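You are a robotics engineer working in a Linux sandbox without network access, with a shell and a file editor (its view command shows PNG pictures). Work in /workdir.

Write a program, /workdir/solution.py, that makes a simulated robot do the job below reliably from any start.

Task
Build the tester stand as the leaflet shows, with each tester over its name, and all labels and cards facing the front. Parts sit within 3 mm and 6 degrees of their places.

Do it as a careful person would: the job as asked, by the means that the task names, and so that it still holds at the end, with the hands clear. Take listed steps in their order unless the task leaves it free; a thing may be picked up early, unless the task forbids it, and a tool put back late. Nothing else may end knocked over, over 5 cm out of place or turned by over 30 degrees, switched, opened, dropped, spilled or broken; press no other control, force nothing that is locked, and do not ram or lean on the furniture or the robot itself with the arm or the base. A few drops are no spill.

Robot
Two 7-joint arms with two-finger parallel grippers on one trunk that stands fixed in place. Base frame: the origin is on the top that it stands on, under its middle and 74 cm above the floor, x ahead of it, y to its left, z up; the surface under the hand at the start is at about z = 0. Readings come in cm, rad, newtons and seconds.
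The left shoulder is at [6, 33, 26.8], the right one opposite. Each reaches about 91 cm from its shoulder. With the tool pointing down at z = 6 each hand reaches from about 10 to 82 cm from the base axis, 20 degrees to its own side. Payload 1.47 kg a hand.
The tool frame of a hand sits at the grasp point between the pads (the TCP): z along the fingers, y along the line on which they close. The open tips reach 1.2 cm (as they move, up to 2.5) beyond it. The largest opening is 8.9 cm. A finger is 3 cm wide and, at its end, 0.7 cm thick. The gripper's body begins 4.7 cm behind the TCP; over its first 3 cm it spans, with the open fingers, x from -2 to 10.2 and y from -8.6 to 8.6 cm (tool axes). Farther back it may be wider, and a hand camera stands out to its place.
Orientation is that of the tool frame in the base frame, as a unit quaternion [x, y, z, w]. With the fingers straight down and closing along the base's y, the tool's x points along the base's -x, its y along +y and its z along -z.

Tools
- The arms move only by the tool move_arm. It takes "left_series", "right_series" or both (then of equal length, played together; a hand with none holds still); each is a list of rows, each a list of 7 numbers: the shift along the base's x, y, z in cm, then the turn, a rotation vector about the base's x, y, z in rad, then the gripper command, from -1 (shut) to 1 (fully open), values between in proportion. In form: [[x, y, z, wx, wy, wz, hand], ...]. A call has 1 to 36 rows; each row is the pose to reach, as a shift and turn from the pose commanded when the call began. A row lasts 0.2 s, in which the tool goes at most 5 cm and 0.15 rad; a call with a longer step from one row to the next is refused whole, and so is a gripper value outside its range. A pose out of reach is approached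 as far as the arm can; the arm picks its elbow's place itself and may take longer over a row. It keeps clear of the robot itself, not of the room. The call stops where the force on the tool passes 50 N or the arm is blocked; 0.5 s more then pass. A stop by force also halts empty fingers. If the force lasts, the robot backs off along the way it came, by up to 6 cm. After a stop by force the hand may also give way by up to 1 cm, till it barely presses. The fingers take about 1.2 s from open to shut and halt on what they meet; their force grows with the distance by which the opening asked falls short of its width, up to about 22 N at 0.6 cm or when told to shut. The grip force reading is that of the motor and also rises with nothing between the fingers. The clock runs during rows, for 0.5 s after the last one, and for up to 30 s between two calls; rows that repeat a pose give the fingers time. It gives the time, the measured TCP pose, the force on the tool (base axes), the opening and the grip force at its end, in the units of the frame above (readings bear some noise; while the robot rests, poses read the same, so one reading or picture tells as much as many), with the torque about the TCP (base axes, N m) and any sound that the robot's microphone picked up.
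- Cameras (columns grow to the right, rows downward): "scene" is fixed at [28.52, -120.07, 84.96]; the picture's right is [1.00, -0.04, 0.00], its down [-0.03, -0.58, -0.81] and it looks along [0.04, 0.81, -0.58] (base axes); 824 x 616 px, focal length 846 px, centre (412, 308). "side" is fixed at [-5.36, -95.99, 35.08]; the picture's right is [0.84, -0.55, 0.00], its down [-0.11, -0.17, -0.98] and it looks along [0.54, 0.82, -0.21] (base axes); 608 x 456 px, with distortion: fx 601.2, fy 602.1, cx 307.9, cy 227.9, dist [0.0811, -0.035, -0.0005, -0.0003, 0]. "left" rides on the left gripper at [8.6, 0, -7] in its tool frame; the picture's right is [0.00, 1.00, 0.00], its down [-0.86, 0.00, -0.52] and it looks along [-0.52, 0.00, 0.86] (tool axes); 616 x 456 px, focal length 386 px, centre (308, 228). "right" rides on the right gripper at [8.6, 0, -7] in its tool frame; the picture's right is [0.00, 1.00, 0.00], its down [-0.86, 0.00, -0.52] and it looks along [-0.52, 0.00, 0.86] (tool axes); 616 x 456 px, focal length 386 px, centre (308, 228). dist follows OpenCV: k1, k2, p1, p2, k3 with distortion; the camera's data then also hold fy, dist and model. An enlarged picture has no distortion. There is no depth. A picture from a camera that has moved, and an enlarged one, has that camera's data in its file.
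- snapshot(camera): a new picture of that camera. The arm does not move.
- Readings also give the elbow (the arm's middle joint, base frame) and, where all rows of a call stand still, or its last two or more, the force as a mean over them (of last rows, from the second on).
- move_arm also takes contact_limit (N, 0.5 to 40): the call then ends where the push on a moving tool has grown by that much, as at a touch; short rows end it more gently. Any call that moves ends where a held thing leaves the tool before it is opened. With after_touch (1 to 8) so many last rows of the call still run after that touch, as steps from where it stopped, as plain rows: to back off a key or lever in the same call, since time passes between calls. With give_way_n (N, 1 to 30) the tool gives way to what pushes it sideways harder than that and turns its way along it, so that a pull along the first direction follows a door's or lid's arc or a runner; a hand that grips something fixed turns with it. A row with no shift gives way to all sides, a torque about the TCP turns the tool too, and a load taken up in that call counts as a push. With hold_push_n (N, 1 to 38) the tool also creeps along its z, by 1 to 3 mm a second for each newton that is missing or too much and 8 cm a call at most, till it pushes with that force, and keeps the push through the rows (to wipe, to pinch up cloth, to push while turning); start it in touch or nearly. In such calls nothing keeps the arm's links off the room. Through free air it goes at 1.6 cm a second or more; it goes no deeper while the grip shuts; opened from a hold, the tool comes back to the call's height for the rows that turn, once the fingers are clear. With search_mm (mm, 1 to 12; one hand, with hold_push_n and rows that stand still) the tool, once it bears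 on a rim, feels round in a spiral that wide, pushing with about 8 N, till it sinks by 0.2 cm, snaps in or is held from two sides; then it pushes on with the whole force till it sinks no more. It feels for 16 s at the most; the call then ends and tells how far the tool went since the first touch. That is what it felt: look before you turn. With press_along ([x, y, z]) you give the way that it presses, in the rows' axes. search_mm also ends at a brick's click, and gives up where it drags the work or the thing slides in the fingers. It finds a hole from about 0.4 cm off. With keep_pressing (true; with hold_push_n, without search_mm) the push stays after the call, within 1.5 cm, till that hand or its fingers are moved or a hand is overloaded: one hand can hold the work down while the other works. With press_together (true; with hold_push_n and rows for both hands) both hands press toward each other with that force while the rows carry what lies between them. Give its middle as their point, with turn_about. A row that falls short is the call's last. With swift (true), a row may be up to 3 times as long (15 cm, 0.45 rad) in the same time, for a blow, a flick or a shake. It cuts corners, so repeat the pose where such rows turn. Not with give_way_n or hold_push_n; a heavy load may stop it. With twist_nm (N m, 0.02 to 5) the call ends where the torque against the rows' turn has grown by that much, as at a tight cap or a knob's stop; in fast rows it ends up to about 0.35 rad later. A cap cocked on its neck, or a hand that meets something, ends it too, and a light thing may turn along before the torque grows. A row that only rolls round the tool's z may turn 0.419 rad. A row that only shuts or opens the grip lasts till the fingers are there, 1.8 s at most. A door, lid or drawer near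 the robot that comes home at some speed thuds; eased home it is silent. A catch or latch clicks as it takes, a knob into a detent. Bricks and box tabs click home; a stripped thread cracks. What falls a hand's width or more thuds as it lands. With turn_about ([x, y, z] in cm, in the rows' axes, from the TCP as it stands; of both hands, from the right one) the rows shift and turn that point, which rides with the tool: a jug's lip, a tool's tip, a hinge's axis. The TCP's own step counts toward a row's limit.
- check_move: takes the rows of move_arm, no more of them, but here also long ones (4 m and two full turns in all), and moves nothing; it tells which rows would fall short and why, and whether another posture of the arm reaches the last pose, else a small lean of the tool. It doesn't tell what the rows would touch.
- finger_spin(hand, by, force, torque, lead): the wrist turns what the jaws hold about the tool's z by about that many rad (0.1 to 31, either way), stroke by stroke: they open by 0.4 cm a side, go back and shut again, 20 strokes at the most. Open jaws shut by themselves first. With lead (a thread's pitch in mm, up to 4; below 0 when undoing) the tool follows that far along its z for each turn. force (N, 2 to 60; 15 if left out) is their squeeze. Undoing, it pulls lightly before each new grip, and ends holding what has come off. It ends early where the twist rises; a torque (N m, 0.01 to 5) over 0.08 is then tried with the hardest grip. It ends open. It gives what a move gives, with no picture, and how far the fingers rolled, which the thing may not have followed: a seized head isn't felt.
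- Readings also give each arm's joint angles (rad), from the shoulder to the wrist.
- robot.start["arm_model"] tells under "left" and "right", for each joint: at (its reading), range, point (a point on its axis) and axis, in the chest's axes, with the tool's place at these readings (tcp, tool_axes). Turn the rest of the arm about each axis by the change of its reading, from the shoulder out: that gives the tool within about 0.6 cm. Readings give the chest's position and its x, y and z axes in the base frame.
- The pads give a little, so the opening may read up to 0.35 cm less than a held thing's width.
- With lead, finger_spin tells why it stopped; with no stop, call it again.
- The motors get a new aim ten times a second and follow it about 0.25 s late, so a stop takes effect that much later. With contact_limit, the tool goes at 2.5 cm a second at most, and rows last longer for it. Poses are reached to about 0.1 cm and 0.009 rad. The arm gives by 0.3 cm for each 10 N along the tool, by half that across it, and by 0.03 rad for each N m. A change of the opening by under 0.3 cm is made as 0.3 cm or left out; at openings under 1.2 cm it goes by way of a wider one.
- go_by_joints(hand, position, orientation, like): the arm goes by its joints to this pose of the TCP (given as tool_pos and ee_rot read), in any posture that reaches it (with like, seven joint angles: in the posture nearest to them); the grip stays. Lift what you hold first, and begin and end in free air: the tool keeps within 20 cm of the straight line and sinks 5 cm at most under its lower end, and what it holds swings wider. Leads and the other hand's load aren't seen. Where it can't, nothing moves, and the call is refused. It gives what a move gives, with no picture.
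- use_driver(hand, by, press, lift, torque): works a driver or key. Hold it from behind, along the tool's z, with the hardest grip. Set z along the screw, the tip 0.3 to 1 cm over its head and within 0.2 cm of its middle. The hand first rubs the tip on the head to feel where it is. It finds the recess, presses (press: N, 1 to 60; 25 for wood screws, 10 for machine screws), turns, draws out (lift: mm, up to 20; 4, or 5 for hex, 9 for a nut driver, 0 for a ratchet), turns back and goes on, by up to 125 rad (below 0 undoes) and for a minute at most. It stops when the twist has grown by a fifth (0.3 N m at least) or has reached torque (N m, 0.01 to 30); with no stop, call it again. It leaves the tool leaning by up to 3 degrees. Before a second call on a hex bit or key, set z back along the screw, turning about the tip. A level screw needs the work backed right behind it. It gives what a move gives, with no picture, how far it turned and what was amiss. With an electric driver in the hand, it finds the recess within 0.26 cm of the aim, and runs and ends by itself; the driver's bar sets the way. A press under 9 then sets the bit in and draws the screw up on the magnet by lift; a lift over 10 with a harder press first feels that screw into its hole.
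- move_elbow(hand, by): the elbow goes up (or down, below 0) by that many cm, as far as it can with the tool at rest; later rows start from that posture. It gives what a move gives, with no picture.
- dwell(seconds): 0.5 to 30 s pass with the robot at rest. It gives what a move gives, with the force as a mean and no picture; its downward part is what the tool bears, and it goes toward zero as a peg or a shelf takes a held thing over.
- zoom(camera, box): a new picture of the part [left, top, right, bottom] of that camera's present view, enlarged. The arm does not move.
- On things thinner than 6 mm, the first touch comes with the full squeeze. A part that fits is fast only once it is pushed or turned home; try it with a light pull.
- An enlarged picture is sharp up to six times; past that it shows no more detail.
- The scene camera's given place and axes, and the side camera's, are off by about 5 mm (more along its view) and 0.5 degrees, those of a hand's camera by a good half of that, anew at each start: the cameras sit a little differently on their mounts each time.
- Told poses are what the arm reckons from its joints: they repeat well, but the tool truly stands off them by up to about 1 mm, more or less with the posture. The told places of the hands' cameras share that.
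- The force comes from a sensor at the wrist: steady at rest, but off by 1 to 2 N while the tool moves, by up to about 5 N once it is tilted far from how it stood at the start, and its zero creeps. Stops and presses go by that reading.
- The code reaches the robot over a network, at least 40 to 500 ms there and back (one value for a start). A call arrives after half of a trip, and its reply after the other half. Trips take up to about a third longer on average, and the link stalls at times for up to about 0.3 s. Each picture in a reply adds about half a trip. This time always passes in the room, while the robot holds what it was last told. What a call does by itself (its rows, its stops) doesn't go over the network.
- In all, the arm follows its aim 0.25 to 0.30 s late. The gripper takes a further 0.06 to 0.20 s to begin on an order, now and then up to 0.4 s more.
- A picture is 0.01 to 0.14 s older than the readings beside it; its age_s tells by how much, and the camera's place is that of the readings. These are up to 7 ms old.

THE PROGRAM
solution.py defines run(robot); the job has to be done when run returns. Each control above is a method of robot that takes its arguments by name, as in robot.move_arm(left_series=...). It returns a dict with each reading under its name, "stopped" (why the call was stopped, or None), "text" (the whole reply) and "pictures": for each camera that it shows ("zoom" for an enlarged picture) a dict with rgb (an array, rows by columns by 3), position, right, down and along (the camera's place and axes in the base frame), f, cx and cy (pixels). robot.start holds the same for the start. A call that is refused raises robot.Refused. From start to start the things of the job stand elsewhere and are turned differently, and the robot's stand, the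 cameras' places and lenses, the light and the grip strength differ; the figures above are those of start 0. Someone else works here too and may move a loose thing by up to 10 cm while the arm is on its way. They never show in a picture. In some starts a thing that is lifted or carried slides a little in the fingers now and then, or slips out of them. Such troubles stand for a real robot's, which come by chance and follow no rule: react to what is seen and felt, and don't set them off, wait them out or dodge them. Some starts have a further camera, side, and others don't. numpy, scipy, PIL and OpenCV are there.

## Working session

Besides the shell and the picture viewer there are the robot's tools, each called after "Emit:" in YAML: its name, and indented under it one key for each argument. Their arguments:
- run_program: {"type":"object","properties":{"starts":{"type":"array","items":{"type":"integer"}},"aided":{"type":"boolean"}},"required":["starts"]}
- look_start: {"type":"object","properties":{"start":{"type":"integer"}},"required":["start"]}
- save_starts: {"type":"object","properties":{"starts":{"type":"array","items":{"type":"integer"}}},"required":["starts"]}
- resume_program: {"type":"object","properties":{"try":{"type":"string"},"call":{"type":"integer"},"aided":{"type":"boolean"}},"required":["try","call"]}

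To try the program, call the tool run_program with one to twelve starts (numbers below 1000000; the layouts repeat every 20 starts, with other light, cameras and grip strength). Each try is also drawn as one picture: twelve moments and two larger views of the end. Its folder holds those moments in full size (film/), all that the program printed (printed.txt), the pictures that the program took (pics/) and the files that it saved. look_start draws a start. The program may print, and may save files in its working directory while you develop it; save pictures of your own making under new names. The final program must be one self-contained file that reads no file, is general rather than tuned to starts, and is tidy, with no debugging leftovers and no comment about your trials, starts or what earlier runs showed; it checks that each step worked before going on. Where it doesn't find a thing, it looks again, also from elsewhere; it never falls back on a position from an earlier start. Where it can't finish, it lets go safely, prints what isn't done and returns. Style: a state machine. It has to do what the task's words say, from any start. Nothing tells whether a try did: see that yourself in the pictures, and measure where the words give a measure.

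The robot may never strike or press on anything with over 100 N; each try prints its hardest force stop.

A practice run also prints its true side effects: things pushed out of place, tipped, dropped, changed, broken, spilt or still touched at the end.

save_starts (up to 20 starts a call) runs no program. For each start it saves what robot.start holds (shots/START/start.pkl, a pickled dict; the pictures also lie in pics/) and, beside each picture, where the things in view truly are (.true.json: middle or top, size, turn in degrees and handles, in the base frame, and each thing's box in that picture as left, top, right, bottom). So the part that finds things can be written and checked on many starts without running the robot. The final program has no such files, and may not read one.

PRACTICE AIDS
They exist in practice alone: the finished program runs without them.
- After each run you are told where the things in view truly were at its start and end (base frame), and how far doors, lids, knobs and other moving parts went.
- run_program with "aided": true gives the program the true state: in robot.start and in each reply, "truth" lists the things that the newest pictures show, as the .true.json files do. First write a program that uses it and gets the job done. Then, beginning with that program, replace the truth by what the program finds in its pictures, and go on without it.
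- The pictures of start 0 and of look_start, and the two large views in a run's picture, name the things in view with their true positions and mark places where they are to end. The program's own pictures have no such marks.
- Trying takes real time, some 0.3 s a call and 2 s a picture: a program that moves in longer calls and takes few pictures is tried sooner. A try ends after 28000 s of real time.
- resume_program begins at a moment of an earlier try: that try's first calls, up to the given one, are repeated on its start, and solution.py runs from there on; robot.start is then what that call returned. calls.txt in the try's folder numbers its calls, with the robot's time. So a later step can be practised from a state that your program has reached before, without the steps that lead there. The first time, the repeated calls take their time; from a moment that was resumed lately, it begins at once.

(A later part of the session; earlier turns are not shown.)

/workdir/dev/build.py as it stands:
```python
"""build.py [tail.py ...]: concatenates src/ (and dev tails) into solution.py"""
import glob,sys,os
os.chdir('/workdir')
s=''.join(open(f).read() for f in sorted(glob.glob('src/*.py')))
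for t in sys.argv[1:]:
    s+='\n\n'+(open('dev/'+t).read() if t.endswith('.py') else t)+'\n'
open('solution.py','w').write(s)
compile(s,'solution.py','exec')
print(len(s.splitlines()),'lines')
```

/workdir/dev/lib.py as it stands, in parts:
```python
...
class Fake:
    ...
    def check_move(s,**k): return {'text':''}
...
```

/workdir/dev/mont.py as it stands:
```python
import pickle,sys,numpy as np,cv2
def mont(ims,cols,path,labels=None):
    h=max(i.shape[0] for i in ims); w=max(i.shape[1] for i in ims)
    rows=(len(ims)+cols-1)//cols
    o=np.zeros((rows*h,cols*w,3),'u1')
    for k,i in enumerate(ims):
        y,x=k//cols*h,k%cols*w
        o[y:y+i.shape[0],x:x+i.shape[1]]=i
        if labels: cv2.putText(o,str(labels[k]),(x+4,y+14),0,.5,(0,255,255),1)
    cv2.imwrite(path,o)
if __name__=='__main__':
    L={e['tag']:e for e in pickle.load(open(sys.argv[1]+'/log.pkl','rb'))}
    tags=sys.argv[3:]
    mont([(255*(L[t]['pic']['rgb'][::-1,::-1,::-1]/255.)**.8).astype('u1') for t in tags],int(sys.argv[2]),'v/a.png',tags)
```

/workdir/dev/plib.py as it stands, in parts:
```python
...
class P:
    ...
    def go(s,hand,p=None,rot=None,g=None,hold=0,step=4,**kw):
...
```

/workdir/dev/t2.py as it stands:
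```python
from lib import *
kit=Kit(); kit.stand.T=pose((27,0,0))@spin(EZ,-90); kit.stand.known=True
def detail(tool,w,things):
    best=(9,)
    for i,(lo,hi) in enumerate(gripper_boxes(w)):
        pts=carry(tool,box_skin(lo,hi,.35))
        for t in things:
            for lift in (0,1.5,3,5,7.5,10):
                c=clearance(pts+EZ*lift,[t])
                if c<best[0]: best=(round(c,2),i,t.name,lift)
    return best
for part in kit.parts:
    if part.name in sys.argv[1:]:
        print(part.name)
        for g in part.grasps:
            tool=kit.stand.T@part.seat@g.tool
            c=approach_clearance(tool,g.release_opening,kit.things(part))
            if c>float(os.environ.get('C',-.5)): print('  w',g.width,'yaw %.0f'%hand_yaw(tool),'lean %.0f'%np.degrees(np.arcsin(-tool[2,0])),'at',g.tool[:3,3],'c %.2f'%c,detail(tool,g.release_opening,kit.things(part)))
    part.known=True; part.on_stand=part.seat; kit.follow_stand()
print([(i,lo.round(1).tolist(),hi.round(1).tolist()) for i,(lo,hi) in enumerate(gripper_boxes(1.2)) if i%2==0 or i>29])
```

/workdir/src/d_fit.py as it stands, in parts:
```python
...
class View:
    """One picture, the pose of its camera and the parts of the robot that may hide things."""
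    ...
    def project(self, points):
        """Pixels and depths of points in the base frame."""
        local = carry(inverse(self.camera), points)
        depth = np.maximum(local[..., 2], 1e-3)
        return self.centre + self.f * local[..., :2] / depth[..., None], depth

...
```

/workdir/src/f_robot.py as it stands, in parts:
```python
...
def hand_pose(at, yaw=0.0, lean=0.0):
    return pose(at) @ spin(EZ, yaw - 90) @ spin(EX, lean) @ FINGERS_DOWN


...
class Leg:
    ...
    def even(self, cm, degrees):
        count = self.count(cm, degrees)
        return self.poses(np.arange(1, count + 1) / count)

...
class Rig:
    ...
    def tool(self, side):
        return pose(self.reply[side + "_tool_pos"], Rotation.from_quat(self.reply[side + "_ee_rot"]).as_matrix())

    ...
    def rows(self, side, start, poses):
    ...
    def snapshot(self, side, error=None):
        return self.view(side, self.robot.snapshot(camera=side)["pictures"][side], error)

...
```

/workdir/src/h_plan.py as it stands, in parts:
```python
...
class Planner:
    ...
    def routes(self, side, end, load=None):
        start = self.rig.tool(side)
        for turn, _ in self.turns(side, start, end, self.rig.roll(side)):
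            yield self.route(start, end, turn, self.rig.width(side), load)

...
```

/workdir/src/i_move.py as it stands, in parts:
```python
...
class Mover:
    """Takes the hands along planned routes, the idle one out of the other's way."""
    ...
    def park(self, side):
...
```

```bash
cd /workdir && python3 - <<'E'
import cv2,sys
sys.path.insert(0,'dev')
from mont import mont
import glob,json
ims=[];lab=[]
for n in (6,3,8,13):
    im=cv2.imread(f'shots/{n}/pics/000_scene.png'); j=json.load(open(f'shots/{n}/pics/000_scene.json'))
    import numpy as np
    for z in range(0,60,10):
        d=np.array([0,0,z])-j['position']; zz=d@j['along']; u=j['cx']+j['f']*(d@j['right'])/zz; v=j['cy']+j['f']*(d@j['down'])/zz
        cv2.circle(im,(int(u),int(v)),3,(0,0,255),-1)
    ims.append(cv2.resize(im,None,fx=.75,fy=.75,interpolation=cv2.INTER_AREA)); lab.append(n)
mont(ims,2,'v/a.png',lab)
E
sed -i 's/tool=kit.stand.T@part.seat@g.tool/tool=raised(kit.stand.T@part.seat,part.drop)@g.tool/; $d' dev/t2.py; C=0.1 python3 dev/t2.py 'price ticket' | sed 's/np.float64//'
```

```text
price ticket
  w 0.2 yaw 90 lean 18 at [ 2.57 -0.    5.06] c 0.15 ((0.15), 3, 'plinth', 0)
  w 0.2 yaw 90 lean 24 at [ 2.75 -0.    4.99] c 0.11 ((0.11), 3, 'plinth', 0)
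  w 0.2 yaw 90 lean 12 at [ 2.79 -0.    5.11] c 0.20 ((0.2), 30, 'night lotion', 0)
  w 0.2 yaw 90 lean 18 at [ 2.97 -0.    5.06] c 0.29 ((0.23), 3, 'plinth', 0)
  w 0.2 yaw 90 lean 24 at [ 3.15 -0.    4.99] c 0.12 ((0.04), 13, 'foot talc', 0)
  w 0.2 yaw 90 lean 12 at [ 3.19 -0.    5.11] c 0.37 ((0.35), 3, 'plinth', 0)
  w 0.2 yaw 90 lean 18 at [ 3.37 -0.    5.06] c 0.18 ((0.18), 13, 'foot talc', 0)
  w 0.2 yaw -90 lean -24 at [ 2.75 -0.    4.99] c 0.11 ((0.11), 2, 'plinth', 0)
  w 0.2 yaw -90 lean -18 at [ 2.97 -0.    5.06] c 0.29 ((0.23), 2, 'plinth', 0)
  w 0.2 yaw -90 lean -24 at [ 3.15 -0.    4.99] c 0.12 ((0.04), 12, 'foot talc', 0)
  w 0.2 yaw -90 lean 12 at [-2.79  0.    5.11] c 0.17 ((0.17), 30, 'hand lotion', 0)
  w 0.2 yaw -90 lean -18 at [ 3.37 -0.    5.06] c 0.18 ((0.18), 12, 'foot talc', 0)
  w 0.2 yaw -90 lean 12 at [-3.19  0.    5.11] c 0.17 ((0.17), 30, 'hand lotion', 0)
```

View /workdir/v/a.png

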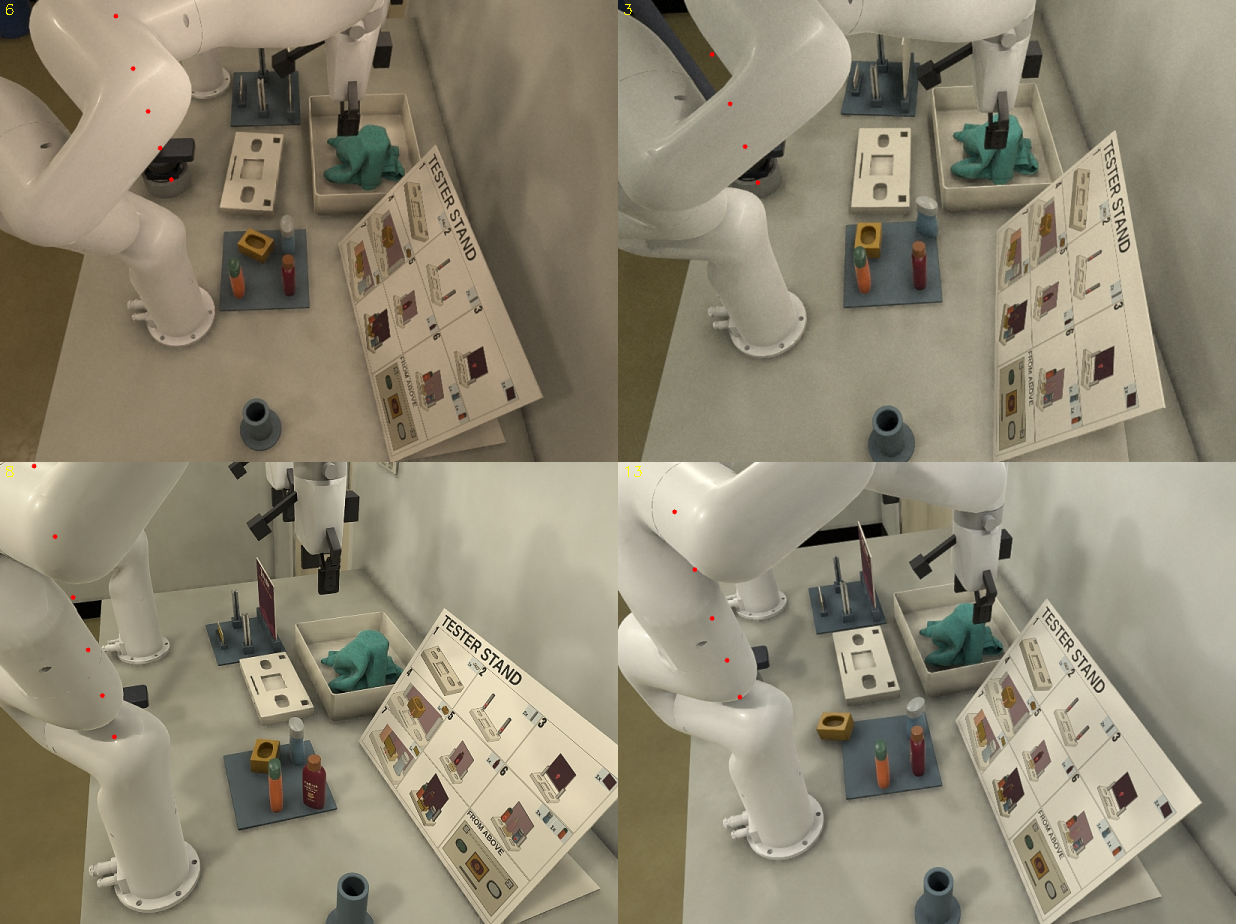

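```bash
cd /workdir && cat > dev/p5.py <<'E'
def run(robot):
    import pickle
    rig=Rig(robot); kit=Kit(); pl=Planner(rig,kit); mv=Mover(rig,pl)
    mv.park('left'); mv.park('right')
    print(rig.reply['left_joint angles'],rig.reply['right_joint angles'],rig.tool('left')[:3,3])
    for x in (22,20,18,16,14,12,10):
        for lean,yaw in ((15,0),(-45,180)):
            T=hand_pose((x,0,5.5),yaw,lean)
            for side in ('right',):
                legs=next(pl.routes(side,T))
                poses=[T for leg in legs for T in leg.even(25,50)]
                r=robot.check_move(**{side+'_series':rig.rows(side,rig.tool(side),poses)})
                print(x,lean,side,r['text'][:250])
    L=[]
    for at,yaw,lean in (((12,-14,24),90,25),((16,-5,30),150,0),((8,-12,22),80,40)):
        ok=mv.go('left',hand_pose(at,yaw,lean)) or mv.go('right',hand_pose(at,yaw,lean))
        print(ok,rig.reply['left_joint angles'],rig.reply['right_joint angles'])
        for s in SIDES:
            if rig.tool(s)[2,3]<35: L.append(robot.snapshot(camera=s)['pictures'][s])
    pickle.dump(L,open('log.pkl','wb'))
E
python3 dev/build.py p5.py
```

```text
1126 lines
```

Emit:
run_program:
  starts: [6]
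  aided: true

```text
start 6: the program ran to its end; ended at 26 s after 27 calls; force stops 0; side effects: none; picture: runs/007_start6/film.png
truly, at the start (base frame, cm): tester stand middle [18.9, 0.8, 1.2], turned -97.0 degrees; plinth middle [19.9, -19.4, 2.2], turned -32.0 degrees; night lotion tester middle [26.3, -28.3, 5.9], turned -90.0 degrees; hand lotion tester middle [16.7, -28.3, 5.4], turned -90.0 degrees; foot talc tester middle [26.3, -19.0, 4.8], turned -90.0 degrees; grooved post middle [21.0, 33.0, 5.8], turned -90.0 degrees; grooved post middle [21.0, 20.0, 5.8], turned -90.0 degrees; header card middle [27.7, 26.5, 9.3], turned -90.0 degrees; price ticket middle [15.7, 26.5, 2.7], turned -90.0 degrees; baby t-shirt middle [44.1, 3.0, 3.8], its own corners (two of the hem, then the upper outer ends) [[39.3, -0.6, 0.6], [42.6, 0.8, 0.6], [52.3, -2.1, 1.1], [40.5, 12.2, 0.5]], the middle of its top edge [52.2, 7.5, 1.1], 24% lying open; linen basket middle [43.5, 4.0, 3.5], turned -90.0 degrees; card board middle [21.5, 26.5, 1.9], turned -90.0 degrees; tester stand leaflet middle [48.5, -38.2, 13.3], turned -83.0 degrees; tester board middle [21.5, -23.5, 0.3], turned -90.0 degrees
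truly, at the end (base frame, cm): tester stand middle [18.9, 0.8, 1.2], turned -97.0 degrees; plinth middle [19.9, -19.4, 2.2], turned -32.0 degrees; night lotion tester middle [26.3, -28.3, 5.9], turned -90.0 degrees; hand lotion tester middle [16.7, -28.3, 5.4], turned -90.0 degrees; foot talc tester middle [26.3, -19.0, 4.8], turned -90.0 degrees; grooved post middle [21.0, 33.0, 5.8], turned -90.0 degrees; grooved post middle [21.0, 20.0, 5.8], turned -90.0 degrees; header card middle [27.7, 26.5, 9.3], turned -90.0 degrees; price ticket middle [15.7, 26.5, 2.7], turned -90.0 degrees; tester board middle [21.5, -23.5, 0.3], turned -90.0 degrees; tester stand leaflet middle [48.5, -38.2, 13.3], turned -83.0 degrees; bulk lotion bottle middle [21.0, -70.0, 6.9], turned -90.0 degrees; baby t-shirt middle [44.1, 3.0, 3.8], its own corners (two of the hem, then the upper outer ends) [[39.3, -0.6, 0.6], [42.6, 0.8, 0.6], [52.3, -2.1, 1.1], [40.5, 12.2, 0.5]], the middle of its top edge [52.2, 7.5, 1.1], 24% lying open; linen basket middle [43.5, 4.0, 3.5], turned -90.0 degrees
ool turned by [0.192, 0.0, 0.192] rad about the base axes)
18 15 right every row is in reach
18 -45 right right hand would fall short: row 4, 5 (row 4: joint 2, 4 at its end (1 is at the shoulder); short by 8.6 cm and 0.471 rad; no clear posture reaches the last pose from here; it does with the tool turned by [0.192, 0.0, 0.192] rad about the base axes)
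16 15 right every row is in reach
16 -45 right right hand would fall short: row 4, 5 (row 4: the arm would meet the robot's body; short by 11.0 cm and 0.576 rad; no clear posture reaches the last pose from here; it does with the tool turned by [0.192, 0.0, 0.192] rad about the base axes)
14 15 right right hand would fall short: row 3 (row 3: the arm would meet the robot's body; short by 0.9 cm and 0.0 rad; no clear posture reaches the last pose from here; it does with the tool turned by [-0.175, 0.192, -0.052] rad about the base axes)
14 -45 right right hand would fall short: row 4, 5 (row 4: the arm would meet the robot's body; short by 11.9 cm and 0.628 rad; no clear posture reaches the last pose from here; it does with the tool turned by [-0.14, 0.192, -0.122] rad about the base axes)
12 15 right right hand would fall short: row 3 (row 3: the arm would meet the robot's body; short by 3.5 cm and 0.017 rad; no clear posture reaches the last pose from here; it does with the tool turned by [0.0, 0.262, 0.0] rad about the base axes)
12 -45 right right hand would fall short: row 4, 5 (row 4: the arm would meet the robot's body; short by 12.2 cm and 0.628 rad; no clear posture reaches the last pose from here; it does with the tool turned by [0.367, 0.0, 0.367] rad about the base axes)
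10 15 right right hand would fall short: row 3 (row 3: the arm would meet the robot's body; short by 4.5 cm and 0.017 rad; no clear posture reaches the last pose from here; it does with the tool turned by [-0.349, 0.367, -0.105] rad about the base axes)
10 -45 right right hand would fall short: row 4, 5 (row 4: the arm would meet the robot's body; short by 12.6 cm and 0.646 rad; no clear posture reaches the last pose from here; it does with the tool turned by [-0.262, 0.367, -0.262] rad about the base axes)
True [0.86, 0.501, 0.805, 1.468, -0.312, 1.759, 0.115] [0.977, -0.963, -0.728, 1.957, -0.623, 1.936, -2.885]
True [0.524, -0.382, 0.667, 2.121, 0.239, 1.337, 0.572] [0.977, -0.963, -0.728, 1.957, -0.623, 1.936, -2.885]
True [1.056, 0.689, 0.796, 1.314, -0.407, 2.026, 0.119] [0.977, -0.963, -0.728, 1.957, -0.623, 1.936, -2.885]
```

```bash
cd /workdir && head -7 runs/007_start6/printed.txt | cut -c1-260; cat > dev/t3.py <<'E'
from lib import *
L=pickle.load(open('runs/007_start6/log.pkl','rb')); ims=[]
for p in L:
    v=View(p); im=np.ascontiguousarray(p['rgb'][:,:,::-1])
    for z,c in ((0,(0,0,255)),(10,(0,255,0))):
        for x in (-5,0,5,10):
            for y in (-5,0,5):
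                px,_=v.project(np.array([x,y,z],float)); cv2.circle(im,tuple(int(a) for a in px),2,c,-1)
    ims.append(im[::-1,::-1]); print(p['position'])
mont(ims,2,'v/a.png')
E
python3 dev/t3.py
```

```text
[0.958, -0.953, -0.726, 1.962, -0.614, 1.92, -2.896] [0.977, -0.963, -0.728, 1.955, -0.623, 1.936, -2.885] [33.99 47.85 39.99]
22 15 right every row is in reach
22 -45 right right hand would fall short: row 4, 5 (row 4: joint 2, 4 at its end (1 is at the shoulder); short by 5.6 cm and 0.297 rad; another posture of the arm reaches the last pose)
20 15 right every row is in reach
20 -45 right right hand would fall short: row 4, 5 (row 4: joint 2, 4 at its end (1 is at the shoulder); short by 7.3 cm and 0.384 rad; no clear posture reaches the last pose from here; it does with the tool turned by [0.192, 0.0, 0.192] rad about the base axe
18 15 right every row is in reach
18 -45 right right hand would fall short: row 4, 5 (row 4: joint 2, 4 at its end (1 is at the shoulder); short by 8.6 cm and 0.471 rad; no clear posture reaches the last pose from here; it does with the tool turned by [0.192, 0.0, 0.192] rad about the base axe
[ 11.97 -24.79  26.7 ]
[23.48 -9.34 37.07]
[  6.11 -22.99  21.78]
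```

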